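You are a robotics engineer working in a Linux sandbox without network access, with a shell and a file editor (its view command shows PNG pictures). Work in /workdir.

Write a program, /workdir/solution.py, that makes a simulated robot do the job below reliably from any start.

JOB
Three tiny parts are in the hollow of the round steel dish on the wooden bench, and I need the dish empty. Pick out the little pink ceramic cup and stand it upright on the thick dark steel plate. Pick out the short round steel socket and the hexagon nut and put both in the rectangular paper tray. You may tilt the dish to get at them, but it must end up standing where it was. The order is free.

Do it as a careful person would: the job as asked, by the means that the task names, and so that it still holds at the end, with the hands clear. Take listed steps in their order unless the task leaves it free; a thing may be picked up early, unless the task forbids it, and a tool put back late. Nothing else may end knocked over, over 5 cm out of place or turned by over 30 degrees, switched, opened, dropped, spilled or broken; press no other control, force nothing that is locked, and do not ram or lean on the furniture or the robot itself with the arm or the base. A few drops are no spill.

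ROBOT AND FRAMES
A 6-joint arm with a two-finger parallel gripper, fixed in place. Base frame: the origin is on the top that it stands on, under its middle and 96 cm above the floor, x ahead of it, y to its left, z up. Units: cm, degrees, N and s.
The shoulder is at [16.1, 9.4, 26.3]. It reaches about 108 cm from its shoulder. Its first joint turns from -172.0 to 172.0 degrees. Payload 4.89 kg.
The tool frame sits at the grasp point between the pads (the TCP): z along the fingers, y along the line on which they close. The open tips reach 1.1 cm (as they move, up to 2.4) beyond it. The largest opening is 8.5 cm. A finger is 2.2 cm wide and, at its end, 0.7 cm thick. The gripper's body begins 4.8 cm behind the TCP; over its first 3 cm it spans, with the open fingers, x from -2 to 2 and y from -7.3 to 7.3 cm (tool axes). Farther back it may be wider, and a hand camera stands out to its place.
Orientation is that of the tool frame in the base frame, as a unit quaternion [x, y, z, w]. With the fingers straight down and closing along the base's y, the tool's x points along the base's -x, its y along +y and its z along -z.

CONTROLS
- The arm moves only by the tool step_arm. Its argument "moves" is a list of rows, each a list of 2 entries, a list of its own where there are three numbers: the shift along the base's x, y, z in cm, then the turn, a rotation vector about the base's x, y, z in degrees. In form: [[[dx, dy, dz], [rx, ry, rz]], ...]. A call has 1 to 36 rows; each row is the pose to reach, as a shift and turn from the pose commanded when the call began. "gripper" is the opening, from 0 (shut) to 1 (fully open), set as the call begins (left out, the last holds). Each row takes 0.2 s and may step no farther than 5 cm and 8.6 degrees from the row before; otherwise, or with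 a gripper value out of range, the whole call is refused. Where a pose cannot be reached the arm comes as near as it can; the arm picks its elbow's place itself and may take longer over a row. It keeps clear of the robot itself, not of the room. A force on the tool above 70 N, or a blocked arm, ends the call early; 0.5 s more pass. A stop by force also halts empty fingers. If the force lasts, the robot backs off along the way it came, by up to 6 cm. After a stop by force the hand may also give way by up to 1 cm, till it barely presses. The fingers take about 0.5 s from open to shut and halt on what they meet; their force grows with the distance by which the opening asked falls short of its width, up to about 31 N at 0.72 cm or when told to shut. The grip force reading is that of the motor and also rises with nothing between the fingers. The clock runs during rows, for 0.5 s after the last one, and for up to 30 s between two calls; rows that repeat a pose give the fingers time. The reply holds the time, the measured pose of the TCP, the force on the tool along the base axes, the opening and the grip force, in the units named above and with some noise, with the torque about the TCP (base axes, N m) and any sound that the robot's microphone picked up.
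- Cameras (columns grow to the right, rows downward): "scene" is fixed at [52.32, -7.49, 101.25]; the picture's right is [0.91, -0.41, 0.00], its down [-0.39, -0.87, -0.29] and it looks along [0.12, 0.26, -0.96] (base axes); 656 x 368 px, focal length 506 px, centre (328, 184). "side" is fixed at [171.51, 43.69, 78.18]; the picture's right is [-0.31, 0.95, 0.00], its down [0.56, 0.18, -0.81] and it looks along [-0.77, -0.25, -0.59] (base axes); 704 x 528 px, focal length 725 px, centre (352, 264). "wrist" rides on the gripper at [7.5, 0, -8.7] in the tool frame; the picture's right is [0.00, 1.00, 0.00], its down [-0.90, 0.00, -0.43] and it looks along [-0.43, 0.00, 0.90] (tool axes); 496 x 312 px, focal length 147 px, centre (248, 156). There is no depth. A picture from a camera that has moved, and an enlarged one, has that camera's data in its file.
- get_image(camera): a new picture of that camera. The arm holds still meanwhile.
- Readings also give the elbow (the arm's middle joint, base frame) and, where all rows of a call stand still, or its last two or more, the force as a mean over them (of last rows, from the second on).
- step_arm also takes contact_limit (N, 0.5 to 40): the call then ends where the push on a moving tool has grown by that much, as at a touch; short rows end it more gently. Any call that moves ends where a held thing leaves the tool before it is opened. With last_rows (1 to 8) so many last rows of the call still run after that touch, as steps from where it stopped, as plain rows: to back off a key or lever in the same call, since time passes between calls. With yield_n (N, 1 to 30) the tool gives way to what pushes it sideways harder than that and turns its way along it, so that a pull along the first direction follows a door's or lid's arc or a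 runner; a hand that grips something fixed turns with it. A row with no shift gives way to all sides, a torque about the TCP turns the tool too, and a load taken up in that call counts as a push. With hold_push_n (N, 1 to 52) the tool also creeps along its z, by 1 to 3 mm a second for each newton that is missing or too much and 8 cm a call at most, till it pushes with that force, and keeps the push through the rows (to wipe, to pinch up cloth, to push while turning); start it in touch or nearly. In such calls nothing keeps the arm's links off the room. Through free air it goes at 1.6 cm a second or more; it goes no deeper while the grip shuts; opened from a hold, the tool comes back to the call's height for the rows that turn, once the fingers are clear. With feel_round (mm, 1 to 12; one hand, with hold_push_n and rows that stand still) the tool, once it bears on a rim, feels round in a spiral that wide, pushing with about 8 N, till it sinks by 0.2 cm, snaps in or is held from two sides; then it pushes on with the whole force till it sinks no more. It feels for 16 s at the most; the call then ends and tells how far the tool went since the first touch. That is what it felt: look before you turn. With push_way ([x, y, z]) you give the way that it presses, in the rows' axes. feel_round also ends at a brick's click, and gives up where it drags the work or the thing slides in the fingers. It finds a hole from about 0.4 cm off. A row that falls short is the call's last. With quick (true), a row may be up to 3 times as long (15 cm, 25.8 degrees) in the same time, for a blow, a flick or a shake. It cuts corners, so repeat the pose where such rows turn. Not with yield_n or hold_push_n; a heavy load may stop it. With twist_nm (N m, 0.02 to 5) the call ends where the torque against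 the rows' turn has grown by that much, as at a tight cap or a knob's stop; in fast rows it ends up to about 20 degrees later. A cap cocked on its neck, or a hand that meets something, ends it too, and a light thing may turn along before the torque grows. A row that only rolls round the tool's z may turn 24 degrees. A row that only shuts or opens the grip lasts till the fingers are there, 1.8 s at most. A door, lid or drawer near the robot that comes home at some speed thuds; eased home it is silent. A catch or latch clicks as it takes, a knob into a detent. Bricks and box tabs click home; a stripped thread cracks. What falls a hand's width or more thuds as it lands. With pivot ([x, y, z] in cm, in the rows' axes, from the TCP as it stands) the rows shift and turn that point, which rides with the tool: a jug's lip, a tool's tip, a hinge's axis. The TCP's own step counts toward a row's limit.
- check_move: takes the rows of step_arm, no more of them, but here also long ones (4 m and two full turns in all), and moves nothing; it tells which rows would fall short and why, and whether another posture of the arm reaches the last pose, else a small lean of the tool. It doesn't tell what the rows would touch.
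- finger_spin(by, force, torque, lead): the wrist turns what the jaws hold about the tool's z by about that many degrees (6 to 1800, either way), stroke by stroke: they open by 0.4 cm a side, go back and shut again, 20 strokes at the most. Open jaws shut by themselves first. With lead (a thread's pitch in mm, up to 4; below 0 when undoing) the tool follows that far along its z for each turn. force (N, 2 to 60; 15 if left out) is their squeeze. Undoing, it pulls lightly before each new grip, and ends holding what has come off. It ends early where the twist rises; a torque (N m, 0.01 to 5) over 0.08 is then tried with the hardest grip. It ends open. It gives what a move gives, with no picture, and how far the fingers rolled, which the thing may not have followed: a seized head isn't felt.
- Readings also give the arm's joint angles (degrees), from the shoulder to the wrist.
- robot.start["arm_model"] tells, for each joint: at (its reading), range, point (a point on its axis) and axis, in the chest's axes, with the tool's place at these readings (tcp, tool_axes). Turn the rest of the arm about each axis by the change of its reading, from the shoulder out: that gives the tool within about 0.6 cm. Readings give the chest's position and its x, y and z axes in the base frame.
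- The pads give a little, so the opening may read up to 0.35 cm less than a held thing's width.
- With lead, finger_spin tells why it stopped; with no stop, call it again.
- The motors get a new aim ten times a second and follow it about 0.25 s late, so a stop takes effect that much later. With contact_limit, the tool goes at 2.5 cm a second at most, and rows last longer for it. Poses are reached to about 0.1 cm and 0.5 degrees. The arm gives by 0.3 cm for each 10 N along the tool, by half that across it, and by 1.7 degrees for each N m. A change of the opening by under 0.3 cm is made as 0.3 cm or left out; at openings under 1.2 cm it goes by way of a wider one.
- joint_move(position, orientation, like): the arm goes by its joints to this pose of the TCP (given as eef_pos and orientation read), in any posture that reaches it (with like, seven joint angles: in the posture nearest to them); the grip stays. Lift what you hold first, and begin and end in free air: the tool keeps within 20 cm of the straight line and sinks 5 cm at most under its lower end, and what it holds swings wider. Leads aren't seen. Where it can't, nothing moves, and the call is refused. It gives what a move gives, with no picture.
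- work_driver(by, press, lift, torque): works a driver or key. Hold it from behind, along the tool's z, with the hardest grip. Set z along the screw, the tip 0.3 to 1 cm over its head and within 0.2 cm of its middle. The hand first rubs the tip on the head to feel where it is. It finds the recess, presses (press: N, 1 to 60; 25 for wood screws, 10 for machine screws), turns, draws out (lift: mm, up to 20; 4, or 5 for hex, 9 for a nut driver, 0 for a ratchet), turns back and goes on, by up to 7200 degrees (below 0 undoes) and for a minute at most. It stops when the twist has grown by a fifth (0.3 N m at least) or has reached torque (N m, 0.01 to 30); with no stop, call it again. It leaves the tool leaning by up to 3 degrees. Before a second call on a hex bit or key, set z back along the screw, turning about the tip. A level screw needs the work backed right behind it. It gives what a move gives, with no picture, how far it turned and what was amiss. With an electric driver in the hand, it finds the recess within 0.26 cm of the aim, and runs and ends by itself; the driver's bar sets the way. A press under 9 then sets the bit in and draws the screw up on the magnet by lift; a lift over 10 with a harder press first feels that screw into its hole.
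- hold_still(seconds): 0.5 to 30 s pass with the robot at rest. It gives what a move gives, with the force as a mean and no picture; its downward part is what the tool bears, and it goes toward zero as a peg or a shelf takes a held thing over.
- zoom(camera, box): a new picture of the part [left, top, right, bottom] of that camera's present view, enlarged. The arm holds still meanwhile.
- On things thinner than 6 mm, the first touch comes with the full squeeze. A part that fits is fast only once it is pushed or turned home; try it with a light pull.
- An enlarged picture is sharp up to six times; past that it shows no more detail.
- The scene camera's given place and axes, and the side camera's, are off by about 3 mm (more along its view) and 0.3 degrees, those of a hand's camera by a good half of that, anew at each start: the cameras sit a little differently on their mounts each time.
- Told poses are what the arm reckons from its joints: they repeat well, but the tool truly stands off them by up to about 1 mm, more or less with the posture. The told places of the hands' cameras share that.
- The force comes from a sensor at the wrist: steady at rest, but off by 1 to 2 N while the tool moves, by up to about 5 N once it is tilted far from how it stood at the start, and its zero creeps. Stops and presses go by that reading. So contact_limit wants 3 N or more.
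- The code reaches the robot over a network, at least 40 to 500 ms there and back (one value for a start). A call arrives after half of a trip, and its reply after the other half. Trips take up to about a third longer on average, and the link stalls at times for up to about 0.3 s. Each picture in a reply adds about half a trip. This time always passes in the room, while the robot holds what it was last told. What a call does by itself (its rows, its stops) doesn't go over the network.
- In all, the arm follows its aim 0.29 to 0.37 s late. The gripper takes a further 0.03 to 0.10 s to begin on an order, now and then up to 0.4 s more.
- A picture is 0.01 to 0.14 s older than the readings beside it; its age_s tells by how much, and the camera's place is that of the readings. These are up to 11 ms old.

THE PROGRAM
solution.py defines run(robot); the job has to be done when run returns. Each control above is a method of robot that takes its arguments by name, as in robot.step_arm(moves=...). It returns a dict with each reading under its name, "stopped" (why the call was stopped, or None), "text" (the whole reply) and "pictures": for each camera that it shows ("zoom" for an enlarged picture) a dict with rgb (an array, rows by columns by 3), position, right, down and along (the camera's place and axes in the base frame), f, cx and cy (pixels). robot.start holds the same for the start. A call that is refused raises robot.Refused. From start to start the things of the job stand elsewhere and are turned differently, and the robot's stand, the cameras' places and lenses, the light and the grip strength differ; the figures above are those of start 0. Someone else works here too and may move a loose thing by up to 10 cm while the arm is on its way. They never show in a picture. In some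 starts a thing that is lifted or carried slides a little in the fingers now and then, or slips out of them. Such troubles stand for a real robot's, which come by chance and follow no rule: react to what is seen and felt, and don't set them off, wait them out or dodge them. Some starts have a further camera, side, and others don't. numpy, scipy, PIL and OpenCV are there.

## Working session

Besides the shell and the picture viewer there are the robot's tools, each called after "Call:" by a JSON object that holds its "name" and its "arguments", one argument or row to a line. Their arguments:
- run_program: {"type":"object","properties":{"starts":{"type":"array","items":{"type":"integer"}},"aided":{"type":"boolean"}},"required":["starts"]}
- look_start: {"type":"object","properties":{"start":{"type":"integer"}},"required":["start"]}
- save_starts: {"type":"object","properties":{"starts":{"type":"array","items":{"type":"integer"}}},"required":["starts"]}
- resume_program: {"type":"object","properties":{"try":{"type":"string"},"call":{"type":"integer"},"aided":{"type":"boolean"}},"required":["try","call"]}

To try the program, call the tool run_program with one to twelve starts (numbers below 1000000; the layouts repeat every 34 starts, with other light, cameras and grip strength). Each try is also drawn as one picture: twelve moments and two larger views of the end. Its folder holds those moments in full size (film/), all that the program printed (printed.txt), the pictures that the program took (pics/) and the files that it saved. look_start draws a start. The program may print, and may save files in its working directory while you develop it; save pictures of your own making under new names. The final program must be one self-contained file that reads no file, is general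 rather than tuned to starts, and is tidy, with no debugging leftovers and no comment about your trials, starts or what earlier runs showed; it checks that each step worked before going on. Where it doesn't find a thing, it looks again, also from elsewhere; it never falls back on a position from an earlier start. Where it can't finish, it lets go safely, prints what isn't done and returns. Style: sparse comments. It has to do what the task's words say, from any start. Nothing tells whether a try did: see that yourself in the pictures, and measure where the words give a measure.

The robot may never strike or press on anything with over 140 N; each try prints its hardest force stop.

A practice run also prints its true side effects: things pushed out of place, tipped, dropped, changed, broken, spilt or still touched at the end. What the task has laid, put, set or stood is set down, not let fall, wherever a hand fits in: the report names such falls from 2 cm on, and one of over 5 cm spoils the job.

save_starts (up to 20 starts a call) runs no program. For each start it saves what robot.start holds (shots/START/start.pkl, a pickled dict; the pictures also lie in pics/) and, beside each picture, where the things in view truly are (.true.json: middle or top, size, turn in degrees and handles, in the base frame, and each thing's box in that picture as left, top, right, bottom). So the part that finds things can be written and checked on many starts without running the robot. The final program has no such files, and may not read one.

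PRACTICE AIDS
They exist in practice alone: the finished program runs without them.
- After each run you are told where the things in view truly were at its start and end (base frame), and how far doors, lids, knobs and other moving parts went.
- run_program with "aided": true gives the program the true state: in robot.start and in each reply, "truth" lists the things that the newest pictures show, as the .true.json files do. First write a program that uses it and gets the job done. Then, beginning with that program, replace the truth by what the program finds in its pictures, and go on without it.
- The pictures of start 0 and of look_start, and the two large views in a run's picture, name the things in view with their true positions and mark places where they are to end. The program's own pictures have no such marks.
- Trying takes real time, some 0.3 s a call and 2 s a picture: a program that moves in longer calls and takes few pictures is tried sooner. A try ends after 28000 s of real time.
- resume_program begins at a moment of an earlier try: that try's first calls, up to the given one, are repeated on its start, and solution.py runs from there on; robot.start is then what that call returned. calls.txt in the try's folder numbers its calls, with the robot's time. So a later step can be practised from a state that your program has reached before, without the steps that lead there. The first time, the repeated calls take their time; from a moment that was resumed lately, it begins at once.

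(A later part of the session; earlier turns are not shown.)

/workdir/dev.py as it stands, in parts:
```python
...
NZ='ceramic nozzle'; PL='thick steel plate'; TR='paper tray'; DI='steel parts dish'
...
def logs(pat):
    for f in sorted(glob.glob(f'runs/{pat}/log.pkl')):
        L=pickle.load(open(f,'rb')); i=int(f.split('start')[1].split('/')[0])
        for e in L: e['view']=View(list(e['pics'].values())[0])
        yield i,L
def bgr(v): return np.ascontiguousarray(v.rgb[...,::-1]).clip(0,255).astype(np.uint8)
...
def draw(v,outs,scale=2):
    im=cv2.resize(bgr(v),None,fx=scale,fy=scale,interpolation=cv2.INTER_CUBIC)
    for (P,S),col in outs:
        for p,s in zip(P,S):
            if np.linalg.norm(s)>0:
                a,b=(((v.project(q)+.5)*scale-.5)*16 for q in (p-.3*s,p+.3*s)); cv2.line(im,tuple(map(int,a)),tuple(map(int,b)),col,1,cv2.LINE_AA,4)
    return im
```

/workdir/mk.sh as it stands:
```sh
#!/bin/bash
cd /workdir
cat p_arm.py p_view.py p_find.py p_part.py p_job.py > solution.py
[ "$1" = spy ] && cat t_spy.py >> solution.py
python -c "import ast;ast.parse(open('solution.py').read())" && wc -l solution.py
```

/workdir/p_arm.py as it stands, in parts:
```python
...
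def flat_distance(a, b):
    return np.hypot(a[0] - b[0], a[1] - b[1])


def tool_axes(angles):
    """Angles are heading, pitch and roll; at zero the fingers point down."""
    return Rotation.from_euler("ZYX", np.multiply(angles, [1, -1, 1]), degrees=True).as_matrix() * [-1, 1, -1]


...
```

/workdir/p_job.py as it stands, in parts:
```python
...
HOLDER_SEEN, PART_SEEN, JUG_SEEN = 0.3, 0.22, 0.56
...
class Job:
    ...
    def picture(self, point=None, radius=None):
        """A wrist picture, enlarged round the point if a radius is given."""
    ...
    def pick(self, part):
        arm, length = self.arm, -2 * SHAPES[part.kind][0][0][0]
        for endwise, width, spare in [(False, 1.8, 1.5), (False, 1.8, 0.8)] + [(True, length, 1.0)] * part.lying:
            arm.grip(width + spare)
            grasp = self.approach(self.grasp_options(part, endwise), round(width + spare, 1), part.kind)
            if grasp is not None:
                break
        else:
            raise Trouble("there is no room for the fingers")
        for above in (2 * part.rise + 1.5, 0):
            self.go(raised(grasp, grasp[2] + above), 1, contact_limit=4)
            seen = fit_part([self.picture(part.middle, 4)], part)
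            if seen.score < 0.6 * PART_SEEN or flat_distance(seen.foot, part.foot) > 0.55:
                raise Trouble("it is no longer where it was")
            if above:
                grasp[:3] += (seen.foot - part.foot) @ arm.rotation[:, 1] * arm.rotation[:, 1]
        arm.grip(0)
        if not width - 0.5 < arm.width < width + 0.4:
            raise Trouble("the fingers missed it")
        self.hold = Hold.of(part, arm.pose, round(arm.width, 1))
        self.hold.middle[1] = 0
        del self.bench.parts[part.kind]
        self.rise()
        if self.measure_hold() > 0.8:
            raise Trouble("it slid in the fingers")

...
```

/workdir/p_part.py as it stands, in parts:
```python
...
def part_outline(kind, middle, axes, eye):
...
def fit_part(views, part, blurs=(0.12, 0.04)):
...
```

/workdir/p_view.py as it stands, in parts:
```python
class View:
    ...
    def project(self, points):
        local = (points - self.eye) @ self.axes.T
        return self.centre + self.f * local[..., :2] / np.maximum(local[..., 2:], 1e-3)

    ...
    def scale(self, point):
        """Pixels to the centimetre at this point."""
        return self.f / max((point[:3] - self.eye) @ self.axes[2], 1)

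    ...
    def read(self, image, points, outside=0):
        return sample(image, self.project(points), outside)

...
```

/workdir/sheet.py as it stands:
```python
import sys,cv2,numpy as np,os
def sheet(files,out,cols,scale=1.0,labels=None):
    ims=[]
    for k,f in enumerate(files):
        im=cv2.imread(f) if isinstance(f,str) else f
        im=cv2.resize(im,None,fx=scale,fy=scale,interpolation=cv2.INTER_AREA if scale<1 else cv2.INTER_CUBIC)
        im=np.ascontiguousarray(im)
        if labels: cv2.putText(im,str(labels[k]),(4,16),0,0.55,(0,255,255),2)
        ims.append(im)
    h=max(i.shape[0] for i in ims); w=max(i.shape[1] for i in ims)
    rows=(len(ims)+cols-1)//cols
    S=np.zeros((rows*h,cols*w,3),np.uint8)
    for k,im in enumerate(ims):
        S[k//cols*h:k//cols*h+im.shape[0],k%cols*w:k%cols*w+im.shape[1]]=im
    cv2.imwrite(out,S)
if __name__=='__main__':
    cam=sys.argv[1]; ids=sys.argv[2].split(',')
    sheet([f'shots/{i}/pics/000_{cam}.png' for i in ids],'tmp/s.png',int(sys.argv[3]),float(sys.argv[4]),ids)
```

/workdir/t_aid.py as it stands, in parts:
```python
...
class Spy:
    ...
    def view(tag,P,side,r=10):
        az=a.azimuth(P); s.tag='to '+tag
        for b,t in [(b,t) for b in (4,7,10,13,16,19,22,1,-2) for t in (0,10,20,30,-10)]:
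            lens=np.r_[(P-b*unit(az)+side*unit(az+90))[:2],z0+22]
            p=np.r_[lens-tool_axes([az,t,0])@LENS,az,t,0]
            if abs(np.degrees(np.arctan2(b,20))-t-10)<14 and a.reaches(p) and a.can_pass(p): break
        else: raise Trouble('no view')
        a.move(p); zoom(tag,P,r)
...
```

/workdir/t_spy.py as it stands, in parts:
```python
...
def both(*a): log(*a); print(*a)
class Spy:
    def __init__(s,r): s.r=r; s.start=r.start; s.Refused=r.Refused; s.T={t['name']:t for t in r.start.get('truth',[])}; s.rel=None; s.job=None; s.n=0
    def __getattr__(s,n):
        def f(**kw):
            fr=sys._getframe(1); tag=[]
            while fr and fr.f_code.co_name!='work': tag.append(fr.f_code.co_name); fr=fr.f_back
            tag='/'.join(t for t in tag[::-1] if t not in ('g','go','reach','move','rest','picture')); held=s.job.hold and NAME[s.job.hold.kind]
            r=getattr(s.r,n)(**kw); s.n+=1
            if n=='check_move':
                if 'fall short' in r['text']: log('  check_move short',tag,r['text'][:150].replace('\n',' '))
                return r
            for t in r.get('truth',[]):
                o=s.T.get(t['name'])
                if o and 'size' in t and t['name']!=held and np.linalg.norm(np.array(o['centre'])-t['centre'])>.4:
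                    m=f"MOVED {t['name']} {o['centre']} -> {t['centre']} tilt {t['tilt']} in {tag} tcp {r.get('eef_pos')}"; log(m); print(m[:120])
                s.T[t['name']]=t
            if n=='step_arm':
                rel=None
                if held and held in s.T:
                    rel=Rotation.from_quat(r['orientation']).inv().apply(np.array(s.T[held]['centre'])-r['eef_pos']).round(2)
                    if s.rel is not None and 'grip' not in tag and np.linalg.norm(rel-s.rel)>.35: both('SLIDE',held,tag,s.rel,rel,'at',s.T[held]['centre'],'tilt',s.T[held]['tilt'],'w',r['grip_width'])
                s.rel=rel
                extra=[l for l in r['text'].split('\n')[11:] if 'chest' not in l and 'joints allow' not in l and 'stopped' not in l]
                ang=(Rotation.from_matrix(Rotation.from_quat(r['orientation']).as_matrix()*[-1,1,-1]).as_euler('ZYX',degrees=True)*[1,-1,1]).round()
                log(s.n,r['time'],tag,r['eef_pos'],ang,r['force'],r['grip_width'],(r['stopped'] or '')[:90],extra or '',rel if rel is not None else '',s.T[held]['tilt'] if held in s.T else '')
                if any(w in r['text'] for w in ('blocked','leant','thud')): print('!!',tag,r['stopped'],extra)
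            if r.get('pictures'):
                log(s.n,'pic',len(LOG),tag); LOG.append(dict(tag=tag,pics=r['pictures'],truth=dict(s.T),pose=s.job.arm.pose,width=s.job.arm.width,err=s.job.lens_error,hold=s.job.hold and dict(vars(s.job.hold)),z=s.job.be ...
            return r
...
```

```bash
cd /workdir && grep -n "SLIDE" -B12 -A50 runs/011_start2/trace.txt | cut -c1-260; grep -c . runs/011_start6/trace.txt; grep -n "fit_part" -B8 -A3 runs/011_start6/trace.txt | head -50 | cut -c1-250
```

```text
154-88 156.8 pick/grip [92.22, 11.79, 6.34] [10.  0.  0.] [0.0, 0.4, 0.2] 3.32    
155-90 160.4 pick/approach [86.05, 12.0, 2.51] [57.  0. -0.] [-0.1, 0.0, 0.1] 3.32    
156-   > approach ['nut'] [86.08, 12.04, -4.0, 56.81, 0.0, 0.0] 0.3s
157-91 163.6 pick [86.12, 12.04, -1.87] [57.  0. -0.] [-0.3, 0.0, -0.2] 3.32    
158-92 pic 26 pick
159-   > fit_part  nut(0.37 [86.01 11.94 -6.59] y28 U) 0.1s
160-93 166.5 pick [86.09, 12.05, -3.96] [57. -0.  0.] [-0.3, -0.5, 0.2] 3.32    
161-94 pic 27 pick
162-   > fit_part  nut(0.36 [86.02 11.93 -6.59] y30 U) 0.1s
163-95 168.8 pick/grip [86.08, 12.06, -3.97] [57. -0.  0.] [-0.3, -0.5, 0.2] 1.6    
164-96 171.4 pick/rise [86.05, 12.1, 2.48] [57. -0.  0.] [-0.3, -0.1, -0.4] 1.6   [ 0.1  -0.01  2.18] 0
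165-   > measure_hold  . 0.0s
166:SLIDE nut put/approach [ 0.1  -0.01  2.18] [-4.01 -1.41 10.12] at [75.1, 16.5, -7.6] tilt 0 w 0.0
167-98 174.7 put/approach [70.97, 17.36, 2.53] [ 8. -0. -0.] [0.4, -0.2, -0.3] 0.0 stopped in row 10: the held thing left the tool; the commanded pose is now the measured on  [-4.01 -1.41 10.12] 0
168-99 176.3 let_go/grip [70.96, 17.37, 2.53] [ 8. -0. -0.] [0.1, 0.1, 0.0] 2.88    
169-100 178.2 let_go/grip [70.96, 17.37, 2.53] [ 8. -0. -0.] [0.1, -0.1, 0.2] 8.52    
170-102 181.0 locate/scan/look_twice/look/approach [73.3, 22.13, 12.32] [15. -0.  0.] [-0.2, -0.1, -0.1] 8.52    
171-   > approach  [73.32, 22.13, 12.31, 14.95, 0.0, 0.0] 0.1s
172-103 pic 28 locate/scan/look_twice/look
173-105 184.3 locate/scan/look_twice/look/approach [75.38, 14.33, 12.31] [15.  0. -0.] [-0.7, 0.2, -0.2] 8.52    
174-   > approach  [75.38, 14.4, 12.31, 14.95, 0.0, 0.0] 0.1s
175-106 pic 29 locate/scan/look_twice/look
176-   > candidates ['nut'] ['nut(0.57 [75.13 16.55 -7.99] y21 U)', 'nut(0.40 [75.82 26.84 -7.99] y-8 U)', 'nut(0.41 [59.26 16.56 -7.99] y129 L)', 'nut(0.35 [56.98 24.39 -7.99] y45 L)'] 0.6s
177-108 188.3 locate/scan/scan/look_twice/look/approach [79.45, 13.55, 6.24] [13. -0. -0.] [-0.3, 0.2, -0.1] 8.52    
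178-   > approach  [79.46, 13.48, 6.31, 13.46, 0.0, 0.0] 0.1s
179-109 pic 30 locate/scan/scan/look_twice/look
180-111 191.8 locate/scan/scan/look_twice/look/approach [77.68, 21.31, 6.38] [13. -0. -0.] [0.1, -0.3, -0.2] 8.52    
181-   > approach  [77.6, 21.26, 6.31, 13.46, 0.0, 0.0] 0.1s
182-112 pic 31 locate/scan/scan/look_twice/look
183-   > candidates ['nut'] ['nut(0.54 [75.11 16.51 -7.99] y51 U)', 'nut(0.02 [74.44 15.47 -7.99] y-1 U)', 'nut(0.16 [75.4  15.68 -7.99] y117 L)', 'nut(0.13 [76.21 17.13 -7.99] y29 L)'] 0.3s
184-   > scan ['nut'] nut(0.54 [75.11 16.51 -7.99] y51 U) 1.2s
185-   > scan ['nut'] nut(0.54 [75.11 16.51 -7.99] y51 U) 2.7s
186-113 195.1 pick/grip [77.69, 21.29, 6.38] [13. -0. -0.] [-0.2, 0.0, 0.1] 3.32    
187-115 197.7 pick/approach [75.03, 16.5, 2.46] [21.  0.  0.] [0.2, 0.4, 0.1] 3.32    
188-   > approach ['nut'] [75.11, 16.51, -5.4, 380.69, 0.0, 0.0] 0.3s
189-116 201.2 pick [75.12, 16.54, -3.19] [21.  0.  0.] [-0.3, -0.2, 0.2] 3.32    
190-117 pic 32 pick
191-   > fit_part  nut(0.45 [75.04 16.53 -7.99] y50 U) 0.1s
192-118 203.9 pick [75.06, 16.5, -5.41] [21.  0.  0.] [-0.1, 0.0, 0.0] 3.32    
193-119 pic 33 pick
194-   > fit_part  nut(0.42 [75.02 16.52 -7.99] y54 U) 0.1s
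195-120 206.5 pick/grip [75.06, 16.51, -5.41] [21.  0.  0.] [0.0, -0.2, 0.2] 1.64    
196-121 209.1 pick/rise [75.07, 16.54, 2.5] [21.  0.  0.] [-0.1, -0.2, -0.5] 1.64   [-0.05  0.04  2.2 ] 0
197-   > measure_hold  . 0.0s
198-123 215.0 put/approach [53.44, 19.62, 2.52] [131.  -0.  -0.] [0.4, 0.1, -0.2] 1.6   [-0.09 -0.01  1.92] 0
199-   > approach  [53.44, 19.66, -5.01, 131.53, 0.02, 0.0] 0.3s
200-   > measure_hold  . 0.0s
201-124 pic 34 put
202-   > best  [0.48, [54.63, 18.28, -7.99, 41.49]] 0.1s
203-   > track ['tray'] 0.08 0.4s
204-125 219.5 put/set_down [53.45, 19.63, -2.88] [131.   0.   0.] [-0.2, 0.0, 0.3] 1.6   [-0.09 -0.02  1.92] 0
205-126 223.2 put/set_down [53.52, 19.7, -5.16] [131.   0.   0.] [0.1, -0.4, 0.0] 1.6 stopped in row 14: the force on the tool changed by as much as was asked; the commanded po  [-0.01  0.01  1.94] 0
206-127 224.6 put/set_down [53.49, 19.71, -5.07] [131.   0.   0.] [-0.1, -0.1, 0.0] 1.6   [ 0.01 -0.01  1.93] 0
207-128 226.2 put/set_down/grip [53.48, 19.71, -5.07] [131.  -0.  -0.] [-0.4, 0.0, 0.1] 2.72   [-0.06 -0.07  2.13] 0
208-129 228.9 put/set_down/rise [53.44, 19.68, 2.52] [131.  -0.  -0.] [-0.5, -0.2, -0.4] 2.76    
209-130 230.8 put/set_down/grip [53.44, 19.69, 2.51] [131.  -0.  -0.] [-0.4, -0.3, -0.2] 8.52    
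210-132 237.0 inspect/look/approach [56.52, 23.29, 6.31] [21. -0.  0.] [-0.4, -0.4, 0.0] 8.52    
211-   > approach  [56.5, 23.26, 6.31, 20.59, 0.0, 0.0] 0.2s
212-133 pic 35 inspect/look
213-   > best  [0.63, [54.5, 18.49, -7.99, 41.48]] 0.1s
214-   > track ['tray'] 0.25 0.2s
215-135 240.6 inspect/look/approach [59.18, 15.9, 6.3] [21.  0.  0.] [-0.5, 0.2, -0.1] 8.52    
216-   > approach  [59.19, 16.0, 6.31, 20.86, 0.0, 0.0] 0.2s
230
38-   > candidates ['socket'] ['socket(0.36 [97.   10.01 -6.53] y32 U)', 'socket(0.15 [91.87  7.17 -6.53] y38 U)', 'socket(0.20 [96.02 10.19 -6.53] y99 L)', 'socket(0.15 [92.18  7.92 -6.53] y88 L)'] 1.1s
39-   > candidates ['cup'] ['cup(0.50 [91.04 11.97 -6.53] y0 U)', 'cup(0.00 [91.08 14.02 -6.53] y0 U)', 'cup(0.07 [91.09 11.1  -6.53] y271 L)', 'cup(0.06 [89.71 12.65 -6.53] y155 L)'] 1.7s
40-   > inspect ['dish'] {'cup': 'cup(0.50 [91.04 11.97 -6.53] y0 U)', 'nut': 'nut(0.47 [92.03  7.05 -6.53] y27 U)', 'socket': 'socket(0.36 [97.   10.01 -6.53] y32 U)'} 4.8s
41-20 27.9 pick/grip [99.28, 6.65, 7.78] [ 7. 10. -0.] [0.2, 0.3, -0.8] 3.31    
42-22 35.0 pick/approach [90.75, 12.17, 2.55] [-30.  31.  -0.] [0.1, 0.5, -1.4] 3.31    
43-   > approach ['cup'] [90.73, 12.15, -3.48, 330.0, 31.0, 0.0] 4.4s
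44-23 36.2 pick [90.77, 12.15, 2.68] [-30.  31.  -0.] [-0.1, -0.1, -1.8] 3.31    
45-24 pic 6 pick
46:   > fit_part  cup(0.52 [90.98 12.08 -6.53] y0 U) 0.1s
47-25 39.9 pick [90.7, 12.17, -3.47] [-30.  31.   0.] [-0.3, -0.7, -1.6] 3.31    
48-26 pic 7 pick
49:   > fit_part  cup(0.21 [92.66 11.19 -6.53] y0 U) 0.1s
50-27 41.5 let_go/grip [90.69, 12.17, -3.49] [-30.  31.   1.] [-0.4, -0.5, -1.5] 4.12    
51-28 43.7 let_go/rise [90.72, 12.15, 2.56] [-30.  31.   1.] [0.2, -0.5, -1.3] 4.12    
52-29 45.3 let_go/grip [90.72, 12.16, 2.56] [-30.  31.   1.] [0.2, -0.3, -1.3] 8.47    
--
64-   > candidates ['socket'] ['socket(0.36 [96.98 10.02 -6.53] y32 U)', 'socket(0.14 [91.94  7.16 -6.53] y48 U)', 'socket(0.18 [95.95 10.23 -6.53] y99 L)', 'socket(0.18 [92.47  7.19 -6.53] y22 L)'] 0.8s
65-   > candidates ['cup'] ['cup(0.50 [91.04 11.98 -6.53] y0 U)', 'cup(0.01 [91.22 13.75 -6.53] y0 U)', 'cup(0.07 [91.11 11.09 -6.53] y272 L)', 'cup(0.06 [89.69 12.65 -6.53] y155 L)'] 1.3s
66-   > inspect ['dish'] {'cup': 'cup(0.50 [91.04 11.98 -6.53] y0 U)', 'nut': 'nut(0.46 [92.03  7.06 -6.53] y29 U)', 'socket': 'socket(0.36 [96.98 10.02 -6.53] y32 U)'} 4.2s
67-36 55.8 pick/grip [99.34, 6.61, 7.8] [ 7. 10.  0.] [0.0, -0.1, -0.4] 3.28    
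68-38 64.2 pick/approach [90.71, 12.17, 2.58] [-30.  31.   0.] [0.1, -0.4, -1.6] 3.28    
69-   > approach ['cup'] [90.73, 12.16, -3.48, 330.0, 31.0, 0.0] 5.7s
70-39 65.4 pick [90.72, 12.15, 2.59] [-30.  31.   0.] [0.2, -0.5, -1.3] 3.28    
71-40 pic 10 pick
72:   > fit_part  cup(0.52 [90.97 12.1  -6.53] y0 U) 0.1s
73-41 69.0 pick [90.75, 12.25, -3.44] [-30.  31.  -0.] [-0.2, -0.6, -1.4] 3.28    
74-42 pic 11 pick
75:   > fit_part  cup(0.22 [91.05 12.07 -6.53] y0 U) 0.1s
76-43 71.0 pick/grip [90.75, 12.26, -3.45] [-30.  31.  -0.] [-0.2, -0.5, -1.5] 1.77    
77-44 73.2 pick/rise [90.83, 12.25, 2.55] [-30.  31.  -0.] [-0.3, -1.1, -2.2] 1.77   [0.12 0.01 0.8 ] 1
78-45 pic 12 pick/measure_hold
--
117-   > candidates ['nut'] ['nut(0.44 [92.02  7.06 -6.53] y30 U)', 'nut(0.14 [97.36 10.04 -6.53] y35 U)', 'nut(0.19 [92.95  6.21 -6.53] y137 L)', 'nut(0.19 [91.94  8.14 -6.53] y96 L)'] 0.7s
118-   > candidates ['socket'] ['socket(0.36 [96.98 10.02 -6.53] y31 U)', 'socket(0.14 [91.93  7.13 -6.53] y50 U)', 'socket(0.21 [96.01 10.21 -6.53] y99 L)', 'socket(0.18 [92.44  7.18 -6.53] y25 L)'] 0.7s
119-   > inspect ['dish'] {'nut': 'nut(0.44 [92.02  7.06 -6.53] y30 U)', 'socket': 'socket(0.36 [96.98 10.02 -6.53] y31 U)'} 2.4s
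120-68 105.3 pick/grip [98.44, 14.48, 7.8] [ 7. 10.  0.] [0.0, -0.4, -0.9] 3.31    
121-70 107.3 pick/approach [96.95, 9.97, 2.63] [11.  0.  0.] [0.1, 0.6, -0.5] 3.31    
122-   > approach ['socket'] [96.98, 10.02, -3.82, 370.83, 0.0, 0.0] 0.3s
123-71 109.2 pick [97.03, 10.09, 0.32] [11. -0.  0.] [0.0, 0.2, -0.3] 3.31    
124-72 pic 19 pick
125:   > fit_part  socket(0.45 [96.88 10.01 -6.53] y29 U) 0.1s
126-73 112.1 pick [96.94, 9.99, -3.81] [11.  0.  0.] [0.4, -0.1, 0.1] 3.31    
127-74 pic 20 pick
128:   > fit_part  socket(0.42 [96.82  9.96 -6.53] y30 U) 0.1s
129-75 113.7 pick/grip [96.94, 10.0, -3.79] [11.  0.  0.] [0.2, -0.5, 0.6] 1.8    
130-76 115.8 pick/rise [96.92, 10.0, 2.54] [11.  0.  0.] [-0.3, -0.3, -0.8] 1.8   [-0.08 -0.02  1.44] 1
131-77 pic 21 pick/measure_hold
--
177-   > track ['dish'] 0.07 0.1s
178-   > candidates ['nut'] ['nut(0.46 [92.03  7.04 -6.53] y29 U)', 'nut(0.09 [93.46  4.97 -6.53] y-0 U)', 'nut(0.20 [93.08  6.38 -6.53] y142 L)', 'nut(0.17 [91.73  7.95 -6.53] y122 L)'] 0.7s
```

```bash
cd /workdir && cat > t11.py <<'E'
from dev import *
for i,L in logs('011_start6'):
    ims=[]
    for k in (6,7,10,11,12,13):
        e=L[k]; v=e['view']; v.eye+=tool_axes(e['pose'][3:])@e['err']
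        t=e['truth'][NZ]; c=np.array(t['centre'])
        im=draw(v,[(part_outline('cup',c,np.eye(3),v.eye),(0,255,0))],1)
        ims.append(cv2.resize(im,(420,420))); print(k,e['tag'],v.size)
    cv2.imwrite('tmp/a.png',np.vstack([np.hstack(ims[:3]),np.hstack(ims[3:])]))
E
python t11.py
```

```text
6 pick [496 312]
7 pick [496 312]
10 pick [496 312]
11 pick [496 312]
12 pick/measure_hold [496 312]
13 put/measure_hold [496 312]
```

View /workdir/tmp/a.png

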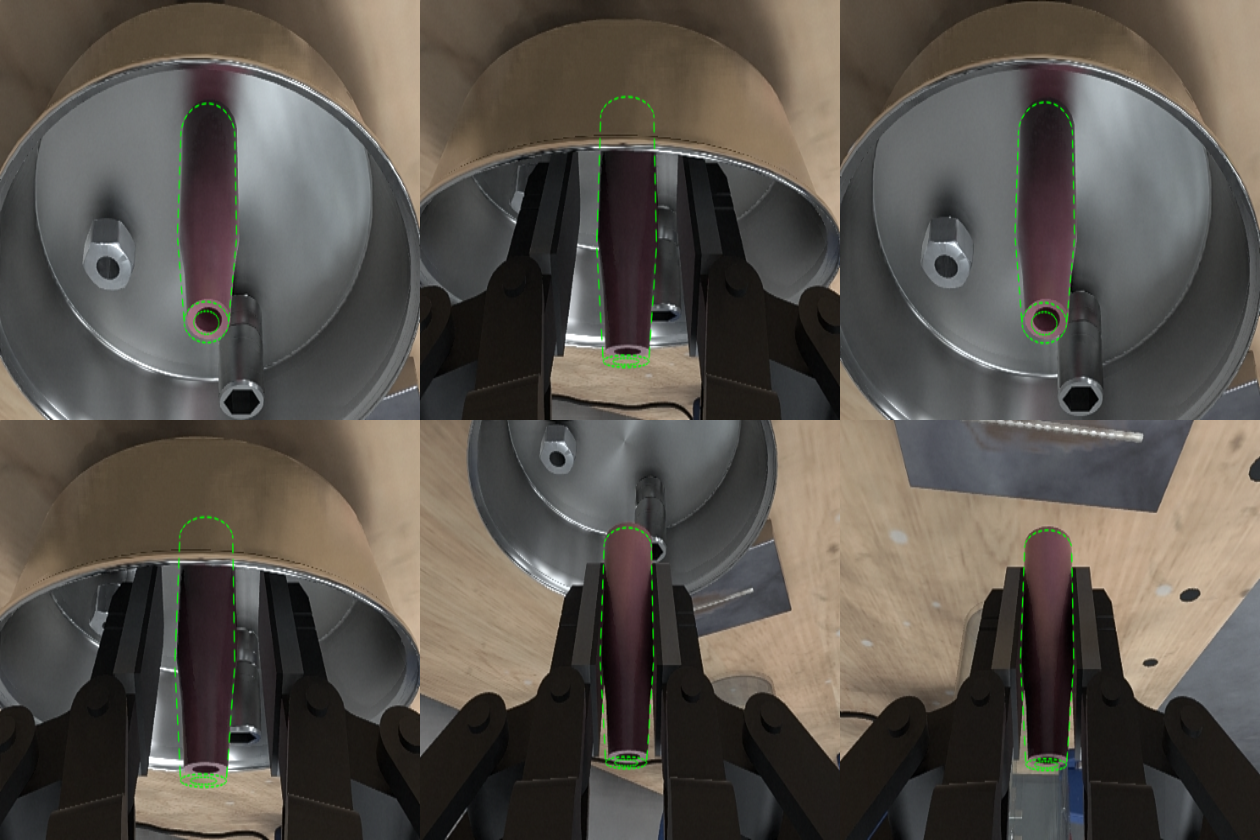

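```bash
cd /workdir && python - <<'E'
s=open('p_job.py').read()
s=s.replace("""            seen = fit_part([self.picture(part.middle, 4)], part)
            if seen.score < 0.6 * PART_SEEN or flat_distance(seen.foot, part.foot) > 0.55:
""","""            view = self.picture(part.middle, 4)
            seen = fit_part([view], part)
            shift = np.linalg.norm(view.project(seen.middle) - view.project(part.middle)) / view.scale(part.middle)
            if seen.score < 0.6 * PART_SEEN or shift > 0.5:
""")
open('p_job.py','w').write(s)
s=open('t_spy.py').read()
s=s.replace("""            r=getattr(s.r,n)(**kw); s.n+=1
""","""            r=None
            if n=='step_arm' and held and DROP.get(s.job.hold.kind) and tag.startswith('put/approach') and len(kw['moves'])>4:
                DROP[s.job.hold.kind]-=1; M=kw['moves']; k=int(s.rng.integers(1,len(M)-1)); both('DROP',held,k,len(M))
                s.r.step_arm(moves=M[:k]); p0,r0=np.array(M[k-1][0]),Rotation.from_rotvec(M[k-1][1],degrees=True)
                s.r.step_arm(moves=[[(np.array(m[0])-p0).tolist(),(Rotation.from_rotvec(m[1],degrees=True)*r0.inv()).as_rotvec(degrees=True).tolist()] for m in M[k:k+3]],gripper=(s.job.hold.width+.5)/8.5)
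                r=s.r.step_arm(moves=[[[0,0,0],[0,0,0]]]*6,gripper=0); r['stopped']='dropped'
            if r is None: r=getattr(s.r,n)(**kw)
            s.n+=1
""").replace("s.job=None; s.n=0","s.job=None; s.n=0; s.rng=np.random.default_rng(int(r.start['pictures']['scene']['rgb'].sum()))")
open('t_spy.py','w').write(s)
open('mk.sh','w').write('''#!/bin/bash
cd /workdir
cat p_arm.py p_view.py p_find.py p_part.py p_job.py > solution.py
[ "$1" = spy ] && { cat t_spy.py; echo "DROP=dict($2)"; } >> solution.py
python -c "import ast;ast.parse(open('solution.py').read())" && wc -l solution.py
''')
E
./mk.sh spy cup=1
```

```text
1105 solution.py
```

Call:
{"name": "run_program", "arguments": {
  "starts": [34,36,37,39,44,46,48,52],
  "aided": true
}}

```text
start 34: the program ran to its end; ended at 314 s after 207 calls; force stops 0; side effects: none; picture: runs/012_start34/film.png
truly, at the start (base frame, cm): ceramic nozzle middle [80.0, 22.0, -4.2], turned 0.0 degrees; thick steel plate middle [99.6, 21.0, -7.4], turned -114.0 degrees; socket middle [86.0, 20.0, -5.2], turned 0.0 degrees; paper tray middle [54.4, 13.0, -5.5], turned -35.0 degrees; nut middle [81.0, 17.0, -6.2], turned 0.0 degrees
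truly, at the end (base frame, cm): ceramic nozzle middle [97.5, 22.2, -4.4], turned -136.0 degrees; thick steel plate middle [99.6, 21.0, -7.4], turned -114.0 degrees; socket middle [55.3, 14.4, -6.2], turned 45.0 degrees; paper tray middle [54.4, 13.0, -5.5], turned -35.0 degrees; nut middle [53.3, 11.5, -7.2], turned -6.0 degrees; steel parts dish middle [83.0, 20.0, -5.9], turned 0.0 degrees; measuring jug middle [118.0, 15.6, -0.7], turned 180.0 degrees
DROP ceramic nozzle 5 10
SLIDE ceramic nozzle put/approach [-0.01  0.02  0.65] [10.47  1.78  6.94] at [86.0, 22.2, -5.7] tilt 90 w 0.0
The cup: it slipped from the fingers.
The cup: it is no longer where it was.
Done.

start 36: the program ran to its end; ended at 362 s after 267 calls; force stops 0; side effects: nozzle was dropped, not set down; picture: runs/012_start36/film.png
truly, at the start (base frame, cm): ceramic nozzle middle [85.1, 17.0, -4.2], turned 0.0 degrees; thick steel plate middle [105.4, 12.6, -7.4], turned -93.0 degrees; socket middle [91.1, 15.0, -5.2], turned 0.0 degrees; paper tray middle [54.6, 18.4, -5.5], turned -139.0 degrees; nut middle [86.1, 12.0, -6.2], turned 0.0 degrees
truly, at the end (base frame, cm): ceramic nozzle middle [98.4, 14.1, -5.6], turned 17.0 degrees; thick steel plate middle [105.4, 12.6, -7.4], turned -93.0 degrees; socket middle [55.7, 17.3, -6.2], turned -58.0 degrees; paper tray middle [54.6, 18.4, -5.5], turned -139.0 degrees; nut middle [53.3, 19.8, -7.2], turned 71.0 degrees; steel parts dish middle [88.1, 15.0, -5.9], turned 0.0 degrees; right fitting bench drawer middle [82.8, 9.6, -21.9], slid to 0.0 (shut 0.0, open 38.5); measuring jug middle [123.0, 10.6, -0.7], turned 180.0 degrees
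truly, parts that move: right fitting bench drawer slides from 0 (shut) to 385 (open) mm: 0 at the start, 0 to 0 on the way, 0 at the end
DROP ceramic nozzle 7 11
SLIDE ceramic nozzle put/approach [-0.11 -0.12  0.79] [6.17 1.76 6.74] at [98.4, 14.1, -5.6] tilt 0 w 0.0
The cup: it slipped from the fingers.
The cup: it is no longer where it was.
The cup: it is no longer where it was.
The cup: it is no longer where it was.
The cup: it is no longer where it was.
The cup: it is no longer where it was.
The cup: it is no longer where it was.
The cup: it is no longer where it was.
Not in place: cup.

start 37: the program ran to its end; ended at 239 s after 147 calls; force stops 0; side effects: none; picture: runs/012_start37/film.png
truly, at the start (base frame, cm): ceramic nozzle middle [72.0, 3.8, -4.2], turned 0.0 degrees; thick steel plate middle [102.5, 11.9, -7.4], turned 18.0 degrees; socket middle [78.0, 1.8, -5.2], turned 0.0 degrees; paper tray middle [55.5, -11.4, -5.5], turned -17.0 degrees; nut middle [73.0, -1.2, -6.2], turned 0.0 degrees
truly, at the end (base frame, cm): ceramic nozzle middle [100.4, 8.6, -4.4], turned 30.0 degrees; thick steel plate middle [102.5, 11.9, -7.4], turned 18.0 degrees; socket middle [56.0, -10.1, -6.2], turned 75.0 degrees; paper tray middle [55.5, -11.4, -5.5], turned -17.0 degrees; nut middle [54.9, -13.1, -7.2], turned 13.0 degrees; steel parts dish middle [75.0, 1.8, -5.9], turned 0.0 degrees; measuring jug middle [110.0, -2.6, -0.7], turned 180.0 degrees
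DROP ceramic nozzle 7 16
SLIDE ceramic nozzle put/approach [ 0.07 -0.02  0.64] [ 7.54 -1.81  7.27] at [85.3, 5.7, -5.6] tilt 0 w 0.0
The cup: it slipped from the fingers.
Done.

start 39: the program ran to its end; ended at 295 s after 214 calls; force stops 0; side effects: none; picture: runs/012_start39/film.png
truly, at the start (base frame, cm): ceramic nozzle middle [77.0, 15.7, -4.2], turned 0.0 degrees; thick steel plate middle [100.6, 28.8, -7.4], turned -50.0 degrees; socket middle [83.0, 13.7, -5.2], turned 0.0 degrees; paper tray middle [68.9, -9.7, -5.5], turned 50.0 degrees; nut middle [78.0, 10.7, -6.2], turned 0.0 degrees; steel parts dish middle [80.0, 13.7, -5.9], turned 0.0 degrees
truly, at the end (base frame, cm): ceramic nozzle middle [102.6, 30.2, -4.4], turned -5.0 degrees; thick steel plate middle [100.6, 28.8, -7.4], turned -50.0 degrees; socket middle [69.9, -10.8, -6.2], turned -48.0 degrees; paper tray middle [68.9, -9.7, -5.5], turned 50.0 degrees; nut middle [67.4, -8.4, -7.2], turned -100.0 degrees; steel parts dish middle [80.0, 13.7, -5.9], turned 0.0 degrees; right fitting bench drawer middle [87.8, 14.6, -21.9], slid to 0.0 (shut 0.0, open 38.5); measuring jug middle [115.0, 9.3, -0.7], turned 180.0 degrees
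truly, parts that move: right fitting bench drawer slides from 0 (shut) to 385 (open) mm: 0 at the start, 0 to 0 on the way, 0 at the end
DROP ceramic nozzle 4 14
SLIDE ceramic nozzle put/approach [ 0.08 -0.01  0.64] [11.06 -6.01  5.34] at [79.7, 15.5, -5.7] tilt 90 w 0.0
The cup: it slipped from the fingers.
MOVED ceramic nozzle [62.0, 11.4, -7.1] -> [68.6, 17.1, -7.1] tilt 90 in pick tcp [61.31, 11.2, -2.1]
The cup: it is no longer where it was.
Done.

start 44: the program ran to its end; ended at 912 s after 557 calls; force stops 0; side effects: none; picture: runs/012_start44/film.png
truly, at the start (base frame, cm): ceramic nozzle middle [41.4, -10.3, 3.8], turned -45.0 degrees; thick steel plate middle [56.8, -25.2, 0.6], turned -124.0 degrees; socket middle [44.3, -16.0, 2.8], turned -45.0 degrees; paper tray middle [37.3, 7.7, 2.5], turned -100.0 degrees; nut middle [38.6, -14.6, 1.8], turned -45.0 degrees; bench grinder plug middle [45.1, -78.0, 22.0], turned 135.0 degrees; measuring jug middle [63.8, -41.7, 7.3], turned 135.0 degrees; steel parts dish middle [42.1, -13.8, 2.1], turned -45.0 degrees
truly, at the end (base frame, cm): ceramic nozzle middle [62.2, -21.6, 3.6], turned -91.0 degrees; thick steel plate middle [56.8, -25.2, 0.6], turned -124.0 degrees; socket middle [54.3, -23.9, 2.6], turned -42.0 degrees; paper tray middle [37.3, 7.7, 2.5], turned -100.0 degrees; nut middle [38.5, -14.6, 1.8], turned -49.0 degrees; steel parts dish middle [42.2, -13.8, 2.1], turned -45.0 degrees; measuring jug middle [63.8, -41.7, 7.3], turned 135.0 degrees
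DROP ceramic nozzle 7 12
SLIDE ceramic nozzle put/approach [-0.12  0.01  0.79] [ 5.13 -0.83  9.08] at [48.6, -23.5, 0.9] tilt 90 w 0.0
The cup: it slipped from the fingers.
The nut: it could not be set down.
The nut: it could not be set down.
The nut: it could not be set down.
The nut: it could not be set down.
The nut: it could not be set down.
The nut: it could not be set down.
The nut: it could not be set down.
The nut: it could not be set down.
Not in place: socket, nut.

start 46: the program ran to its end; ended at 270 s after 165 calls; force stops 0; side effects: none; picture: runs/012_start46/film.png
truly, at the start (base frame, cm): ceramic nozzle middle [42.9, -11.8, 3.8], turned -45.0 degrees; thick steel plate middle [60.2, -20.1, 0.6], turned -144.0 degrees; socket middle [45.8, -17.4, 2.8], turned -45.0 degrees; paper tray middle [29.3, -25.0, 2.5], turned 20.0 degrees; nut middle [40.1, -16.0, 1.8], turned -45.0 degrees; steel parts dish middle [43.6, -15.3, 2.1], turned -45.0 degrees; measuring jug middle [65.3, -43.2, 7.3], turned 135.0 degrees
truly, at the end (base frame, cm): ceramic nozzle middle [61.7, -22.2, 3.6], turned -77.0 degrees; thick steel plate middle [60.2, -20.1, 0.6], turned -144.0 degrees; socket middle [29.7, -26.8, 1.8], turned -86.0 degrees; paper tray middle [29.3, -25.0, 2.5], turned 20.0 degrees; nut middle [28.6, -23.4, 0.8], turned -129.0 degrees; steel parts dish middle [43.6, -15.3, 2.1], turned -45.0 degrees; right fitting bench drawer middle [33.5, -12.8, -13.9], slid to 0.0 (shut 0.0, open 38.5); measuring jug middle [65.3, -43.2, 7.3], turned 135.0 degrees
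truly, parts that move: right fitting bench drawer slides from 0 (shut) to 385 (open) mm: 0 at the start, 0 to 0 on the way, 0 at the end; left fitting bench drawer slides from 0 (shut) to 385 (open) mm: 0 at the start, 0 to 0 on the way, 0 at the end
DROP ceramic nozzle 3 12
SLIDE ceramic nozzle put/approach [-0.01  0.02  0.66] [ 6.41 -2.24  6.77] at [47.5, -14.1, 3.8] tilt 0 w 0.0
The cup: it slipped from the fingers.
Done.

start 48: the program ran to its end; ended at 293 s after 221 calls; force stops 0; side effects: none; picture: runs/012_start48/film.png
truly, at the start (base frame, cm): ceramic nozzle middle [22.0, -26.4, 3.8], turned -90.0 degrees; thick steel plate middle [31.2, -50.4, 0.6], turned 67.0 degrees; socket middle [20.0, -32.4, 2.8], turned -90.0 degrees; paper tray middle [31.8, 1.1, 2.5], turned -180.0 degrees; nut middle [17.0, -27.4, 1.8], turned -90.0 degrees; measuring jug middle [15.6, -64.3, 7.3], turned 90.0 degrees; steel parts dish middle [20.0, -29.4, 2.1], turned -90.0 degrees
truly, at the end (base frame, cm): ceramic nozzle middle [33.6, -51.7, 3.6], turned -122.0 degrees; thick steel plate middle [31.2, -50.4, 0.6], turned 67.0 degrees; socket middle [33.9, 1.1, 1.8], turned -32.0 degrees; paper tray middle [31.8, 1.1, 2.5], turned -180.0 degrees; nut middle [29.3, -0.6, 0.8], turned -148.0 degrees; steel parts dish middle [20.0, -29.4, 2.1], turned -90.0 degrees; right fitting bench drawer middle [14.6, -32.8, -13.9], slid to 0.0 (shut 0.0, open 38.5); measuring jug middle [16.0, -66.4, 7.3], turned 88.0 degrees
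truly, parts that move: right fitting bench drawer slides from 0 (shut) to 385 (open) mm: 0 at the start, 0 to 0 on the way, 0 at the end
DROP ceramic nozzle 4 15
SLIDE ceramic nozzle put/approach [0.04 0.02 0.26] [ 7.92 -6.87  8.19] at [21.2, -30.7, 2.3] tilt 90 w 0.0
The cup: it slipped from the fingers.
MOVED measuring jug [15.6, -64.3, 7.3] -> [13.9, -65.7, 7.3] tilt 0 in put/approach tcp [13.94, -55.37, 10.5]
MOVED measuring jug [13.9, -65.7, 7.3] -> [14.0, -66.7, 7.3] tilt 0 in put/set_down tcp [13.94, -55.37, 4.91]
MOVED measuring jug [14.1, -67.0, 7.5] -> [14.7, -67.0, 7.3] tilt 0 in locate/scan/look_twice/look/approach tcp [18.39, 
MOVED measuring jug [14.7, -67.0, 7.3] -> [15.5, -66.9, 7.3] tilt 0 in locate/scan/scan/look_twice/look/approach tcp [18
MOVED measuring jug [15.5, -66.9, 7.3] -> [16.4, -66.5, 7.3] tilt 0 in pick/grip tcp [18.05, -58.32, 14.4]
MOVED measuring jug [16.4, -66.5, 7.3] -> [15.9, -66.4, 7.3] tilt 0 in pick/approach tcp [13.59, -54.85, 10.51]
SLIDE socket put/approach [-0.1   0.01  1.35] [-1.13 -3.61  7.7 ] at [23.0, -30.4, 2.8] tilt 0 w 0.0
The socket: it slipped from the fingers.
Done.

start 52: the program ran to its end; ended at 404 s after 271 calls; force stops 0; side effects: none; picture: runs/012_start52/film.png
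truly, at the start (base frame, cm): ceramic nozzle middle [61.2, -17.0, 3.8], turned -180.0 degrees; thick steel plate middle [19.4, -27.6, 0.6], turned -161.0 degrees; socket middle [55.2, -15.0, 2.8], turned -180.0 degrees; paper tray middle [78.5, -15.0, 2.5], turned -28.0 degrees; nut middle [60.2, -12.0, 1.8], turned -180.0 degrees; measuring jug middle [23.3, -10.6, 7.3], turned 0.0 degrees
truly, at the end (base frame, cm): ceramic nozzle middle [61.2, -17.0, 3.8], turned -180.0 degrees; thick steel plate middle [19.4, -27.6, 0.6], turned -161.0 degrees; socket middle [55.2, -15.0, 2.8], turned -180.0 degrees; paper tray middle [78.5, -15.0, 2.5], turned -28.0 degrees; nut middle [60.2, -12.0, 1.8], turned -180.0 degrees; steel parts dish middle [58.2, -15.0, 2.1], turned -180.0 degrees; measuring jug middle [23.3, -10.6, 7.3], turned 0.0 degrees
The cup: there is no room for the fingers.
The cup: there is no room for the fingers.
The cup: there is no room for the fingers.
The socket: there is no room for the fingers.
The socket: there is no room for the fingers.
The socket: there is no room for the fingers.
The nut: there is no room for the fingers.
The nut: there is no room for the fingers.
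The nut: there is no room for the fingers.
The cup: there is no room for the fingers.
The cup: there is no room for the fingers.
The cup: there is no room for the fingers.
The socket: there is no room for the fingers.
The socket: there is no room for the fingers.
The socket: there is no room for the fingers.
The nut: there is no room for the fingers.
The nut: there is no room for the fingers.
The nut: there is no room for the fingers.
The cup: there is no room for the fingers.
The cup: there is no room for the fingers.
The socket: there is no room for the fingers.
The socket: there is no room for the fingers.
The nut: there is no room for the fingers.
The nut: there is no room for the fingers.
Not in place: cup, socket, nut.
```

```bash
cd /workdir && for s in 44 52 48; do echo == $s; head -32 runs/012_start$s/trace.txt | cut -c1-330; done
```

```text
== 44
   > best  [0.7, [41.44, -14.41, 0.69, 0.0]] 0.4s
   > find_bench  [[[[0.71, 0.7, 0.0], 36.36], [[-0.7, 0.71, 0.0], 4.51], [[-0.71, -0.7, 0.0], 8.78], [[0.7, -0.71, 0.0], 100.19]], [[[-0.71, -0.7, 0.0], 8.78]]] 0.1s
   > find_jug  [0.94, [62.64, -42.81, 0.69]] 0.1s
1 1.8 survey/grip [32.42, -44.49, 26.69] [ 0. -0.  0.] [-0.2, -0.2, -0.5] 8.53    
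3 5.8 survey/look/approach [43.18, -19.39, 26.01] [-22.  -0.   0.] [0.3, -0.1, 0.2] 8.53    
   > approach  [43.18, -19.43, 25.99, -22.11, 0.0, 0.0] 0.1s
4 pic 0 survey/look
   > lens_error  [0.68, [0.28, 0.03, 0.13]] 0.0s
6 8.5 survey/look_twice/look/approach [43.21, -19.44, 20.92] [-22.  -0.   0.] [-0.2, 0.1, 0.3] 8.53    
   > approach  [43.18, -19.43, 20.99, -22.11, 0.0, 0.0] 0.0s
7 pic 1 survey/look_twice/look
9 11.5 survey/look_twice/look/approach [46.11, -12.03, 21.04] [-22.   0.  -0.] [0.2, -0.9, -0.2] 8.53    
   > approach  [46.19, -12.02, 20.99, -22.11, 0.0, 0.0] 0.0s
10 pic 2 survey/look_twice/look
   > best  [0.65, [41.99, -13.74, 0.08, 0.0]] 0.2s
   > best  [0.75, [56.03, -25.57, 0.08, 55.96]] 1.0s
   > best  [0.36, [54.83, -27.14, 0.08, 56.16]] 1.0s
   > find_bench  [[[[0.71, 0.71, 0.0], 36.38], [[-0.71, 0.71, 0.0], 3.02], [[-0.71, -0.71, 0.0], 23.58], [[0.71, -0.71, 0.0], 109.84]], [[[-0.71, -0.71, 0.0], 23.58]]] 0.1s
   > find_jug  [0.95, [63.19, -42.94, 0.08]] 0.2s
12 17.4 survey/look/approach [53.34, -19.71, 28.81] [-27.  10.   0.] [0.0, -0.1, 0.0] 8.53    
   > approach  [53.31, -19.68, 28.82, -27.06, 10.0, 0.0] 0.1s
13 pic 3 survey/look
   > best  [0.73, [56.7, -25.0, 0.08, 56.63]] 0.1s
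   > track ['plate'] 0.91 0.3s
   > find_bench  [[[[0.71, 0.71, 0.0], 36.66], [[-0.71, 0.71, 0.0], 1.43], [[-0.71, -0.71, 0.0], 23.58], [[0.71, -0.71, 0.0], 138.69]], [[[-0.71, -0.71, 0.0], 23.58]]] 0.2s
   > find_jug  [0.95, [63.19, -42.94, 0.08]] 0.3s
15 22.1 locate/inspect/look/approach [43.84, -18.68, 14.38] [-21.  -0.  -0.] [-0.3, -0.6, 0.9] 8.53    
   > approach  [43.83, -18.73, 14.38, -20.89, 0.0, 0.0] 0.1s
16 pic 4 locate/inspect/look
   > best  [0.62, [41.99, -13.79, 0.08, 0.0]] 0.0s
   > track ['dish'] 0.04 0.1s
18 25.1 locate/inspect/look/approach [46.67, -11.29, 14.39] [-21.  -0.   0.] [-0.4, -0.4, 0.0] 8.53    
== 52
   > best  [0.62, [57.92, -14.01, 1.8, 0.0]] 0.4s
   > find_bench  [[[[0.0, 1.0, 0.0], 25.63], [[-1.0, 0.0, 0.0], -0.65], [[-0.0, -1.0, 0.0], 30.91], [[1.0, -0.0, 0.0], 83.94]], [[[0.0, 1.0, 0.0], 25.63]]] 0.1s
   > find_jug  [0.51, [23.12, -9.61, 1.8]] 0.1s
1 1.7 survey/grip [12.73, 5.62, 35.3] [ 14. -32. -23.] [0.1, 0.0, -0.2] 8.53    
3 8.3 survey/look/approach [62.33, -11.11, 27.12] [-15.  -0.   0.] [3.1, 1.3, 0.1] 8.53    
   > approach  [62.34, -11.06, 27.1, -15.1, 0.0, 0.0] 0.1s
4 pic 0 survey/look
   > lens_error  [0.7, [-0.05, 0.01, 0.32]] 0.0s
6 10.4 survey/look_twice/look/approach [62.28, -10.98, 22.04] [-15.   0.  -0.] [3.5, 1.0, 0.0] 8.53    
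   > approach  [62.34, -11.06, 22.1, -15.1, 0.0, 0.0] 0.0s
7 pic 1 survey/look_twice/look
9 12.7 survey/look_twice/look/approach [60.33, -18.83, 22.15] [-15.  -0.   0.] [3.2, 1.5, 0.0] 8.53    
   > approach  [60.26, -18.78, 22.1, -15.1, 0.0, 0.0] 0.1s
10 pic 2 survey/look_twice/look
   > best  [0.61, [58.17, -14.86, 0.04, 0.0]] 0.2s
   > best  [0.64, [19.34, -27.12, 0.04, 18.61]] 1.0s
   > best  [0.53, [78.24, -14.25, 0.04, 151.75]] 0.9s
   > find_bench  [[[[0.0, 1.0, 0.0], 29.01], [[-1.0, 0.0, 0.0], -0.49], [[-0.0, -1.0, 0.0], 31.4], [[1.0, -0.0, 0.0], 84.2]], [[[0.0, 1.0, 0.0], 29.01]]] 0.1s
   > find_jug  [0.64, [56.97, -12.86, 0.04]] 0.2s
12 21.4 survey/look/approach [15.52, -28.4, 27.32] [-64.   0.  -0.] [1.8, 0.6, -1.5] 8.53    
   > approach  [15.53, -28.43, 27.34, -63.82, 0.0, 0.0] 0.1s
13 pic 3 survey/look
   > best  [0.73, [19.44, -27.56, 0.04, 18.48]] 0.1s
   > track ['plate'] 0.46 0.3s
   > find_bench  [[[[0.0, 1.0, 0.0], 28.74], [[-1.0, 0.0, 0.0], 21.03], [[-0.0, -1.0, 0.0], 32.06], [[1.0, -0.0, 0.0], 84.17]], [[[0.0, 1.0, 0.0], 28.74]]] 0.2s
   > find_jug  [0.64, [56.97, -12.86, 0.04]] 0.3s
15 28.3 locate/inspect/look/approach [60.46, -19.62, 19.3] [-16.   0.  -0.] [3.4, 0.8, 0.2] 8.53    
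   > approach  [60.44, -19.66, 19.34, -15.9, 0.0, 0.0] 0.1s
16 pic 4 locate/inspect/look
   > best  [0.59, [58.18, -14.94, 0.04, 0.0]] 0.0s
   > track ['dish'] 0.09 0.1s
18 30.8 locate/inspect/look/approach [62.64, -12.11, 19.4] [-16.   0.  -0.] [3.1, 1.1, 0.1] 8.53    
== 48
   > best  [0.68, [19.9, -29.41, 0.85, 0.0]] 0.4s
   > find_bench  [[[[1.0, 0.0, 0.0], 37.1], [[0.0, 1.0, 0.0], -0.61], [[-1.0, 0.0, 0.0], 18.5], [[-0.0, -1.0, 0.0], 70.33]], [[[-1.0, 0.0, 0.0], 18.5]]] 0.1s
   > find_jug  [0.47, [30.7, -45.01, 0.85]] 0.1s
1 1.8 survey/grip [35.84, -46.4, 28.21] [ 0. -0.  0.] [0.1, -0.1, 0.1] 8.52    
3 5.4 survey/look/approach [24.99, -30.87, 26.16] [-65.   0.   0.] [0.1, -0.8, 1.1] 8.52    
   > approach  [25.01, -30.86, 26.15, -64.69, 0.0, 0.0] 0.1s
4 pic 0 survey/look
   > lens_error  [0.67, [-0.09, 0.01, 0.23]] 0.0s
6 7.2 survey/look_twice/look/approach [25.05, -30.87, 21.14] [-65.  -0.  -0.] [-0.1, -0.5, 0.5] 8.52    
   > approach  [25.01, -30.86, 21.15, -64.69, 0.0, 0.0] 0.0s
7 pic 1 survey/look_twice/look
9 9.1 survey/look_twice/look/approach [17.73, -34.26, 21.16] [-65.   0.  -0.] [-0.5, 0.3, 0.7] 8.52    
   > approach  [17.78, -34.28, 21.15, -64.69, 0.0, 0.0] 0.0s
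10 pic 2 survey/look_twice/look
   > best  [0.65, [19.9, -29.31, 0.05, 0.0]] 0.2s
   > best  [0.59, [30.88, -50.5, 0.05, 66.02]] 0.9s
   > best  [0.55, [31.43, 0.86, 0.05, 0.29]] 0.9s
   > find_bench  [[[[1.0, 0.0, 0.0], 37.1], [[0.0, 1.0, 0.0], -1.31], [[-1.0, 0.0, 0.0], 23.7], [[-0.0, -1.0, 0.0], 108.51]], [[[-1.0, 0.0, 0.0], 23.7]]] 0.1s
   > find_jug  [0.45, [23.5, -28.11, 0.05]] 0.2s
12 14.3 survey/look/approach [25.11, -47.71, 28.79] [-64.  10.   0.] [-0.2, -0.2, -0.3] 8.52    
   > approach  [25.04, -47.69, 28.79, -63.76, 10.0, 0.0] 0.1s
13 pic 3 survey/look
   > best  [0.72, [31.04, -50.34, 0.05, 66.62]] 0.1s
   > track ['plate'] 0.25 0.3s
   > find_bench  [[[[1.0, 0.0, 0.0], 37.1], [[0.0, 1.0, 0.0], -1.71], [[-1.0, 0.0, 0.0], 23.7], [[-0.0, -1.0, 0.0], 109.31]], [[[-1.0, 0.0, 0.0], 23.7]]] 0.2s
   > find_jug  [0.45, [23.5, -28.11, 0.05]] 0.4s
15 18.2 locate/inspect/look/approach [17.74, -34.1, 14.37] [-65.   0.  -0.] [-0.7, 0.3, 0.2] 8.52    
   > approach  [17.79, -34.19, 14.35, -64.61, 0.0, 0.0] 0.1s
16 pic 4 locate/inspect/look
   > best  [0.64, [19.86, -29.36, 0.05, 0.0]] 0.0s
   > track ['dish'] 0.07 0.1s
18 20.2 locate/inspect/look/approach [24.97, -30.89, 14.34] [-65.  -0.   0.] [-1.2, -0.2, -0.1] 8.52    
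```

```bash
cd /workdir && cat > t12.py <<'E'
from dev import *
import sys
rows=[]
for pat in sys.argv[1:]:
  for i,L in logs(pat):
    s=cv2.imread(glob.glob(f'runs/{pat}/pics/000_scene.png')[0]) if glob.glob(f'runs/{pat}/pics/000_scene.png') else np.zeros((312,556,3),np.uint8)
    ims=[cv2.resize(s,(556,312))]+[bgr(L[k]['view']) for k in (0,3)]
    rows.append(np.hstack(ims))
cv2.imwrite('tmp/a.png',np.vstack(rows))
E
ls runs/012_start44 runs/012_start44/pics | head -20; python t12.py 012_start44 012_start52 012_start48
```

```text
runs/012_start44:
calls.txt
film
film.png
log.pkl
pics
printed.txt
solution.py
trace.txt

runs/012_start44/pics:
000_scene.json
000_scene.png
000_side.json
000_side.png
000_wrist.json
000_wrist.png
005_wrist.json
005_wrist.png
008_zoom.json
```

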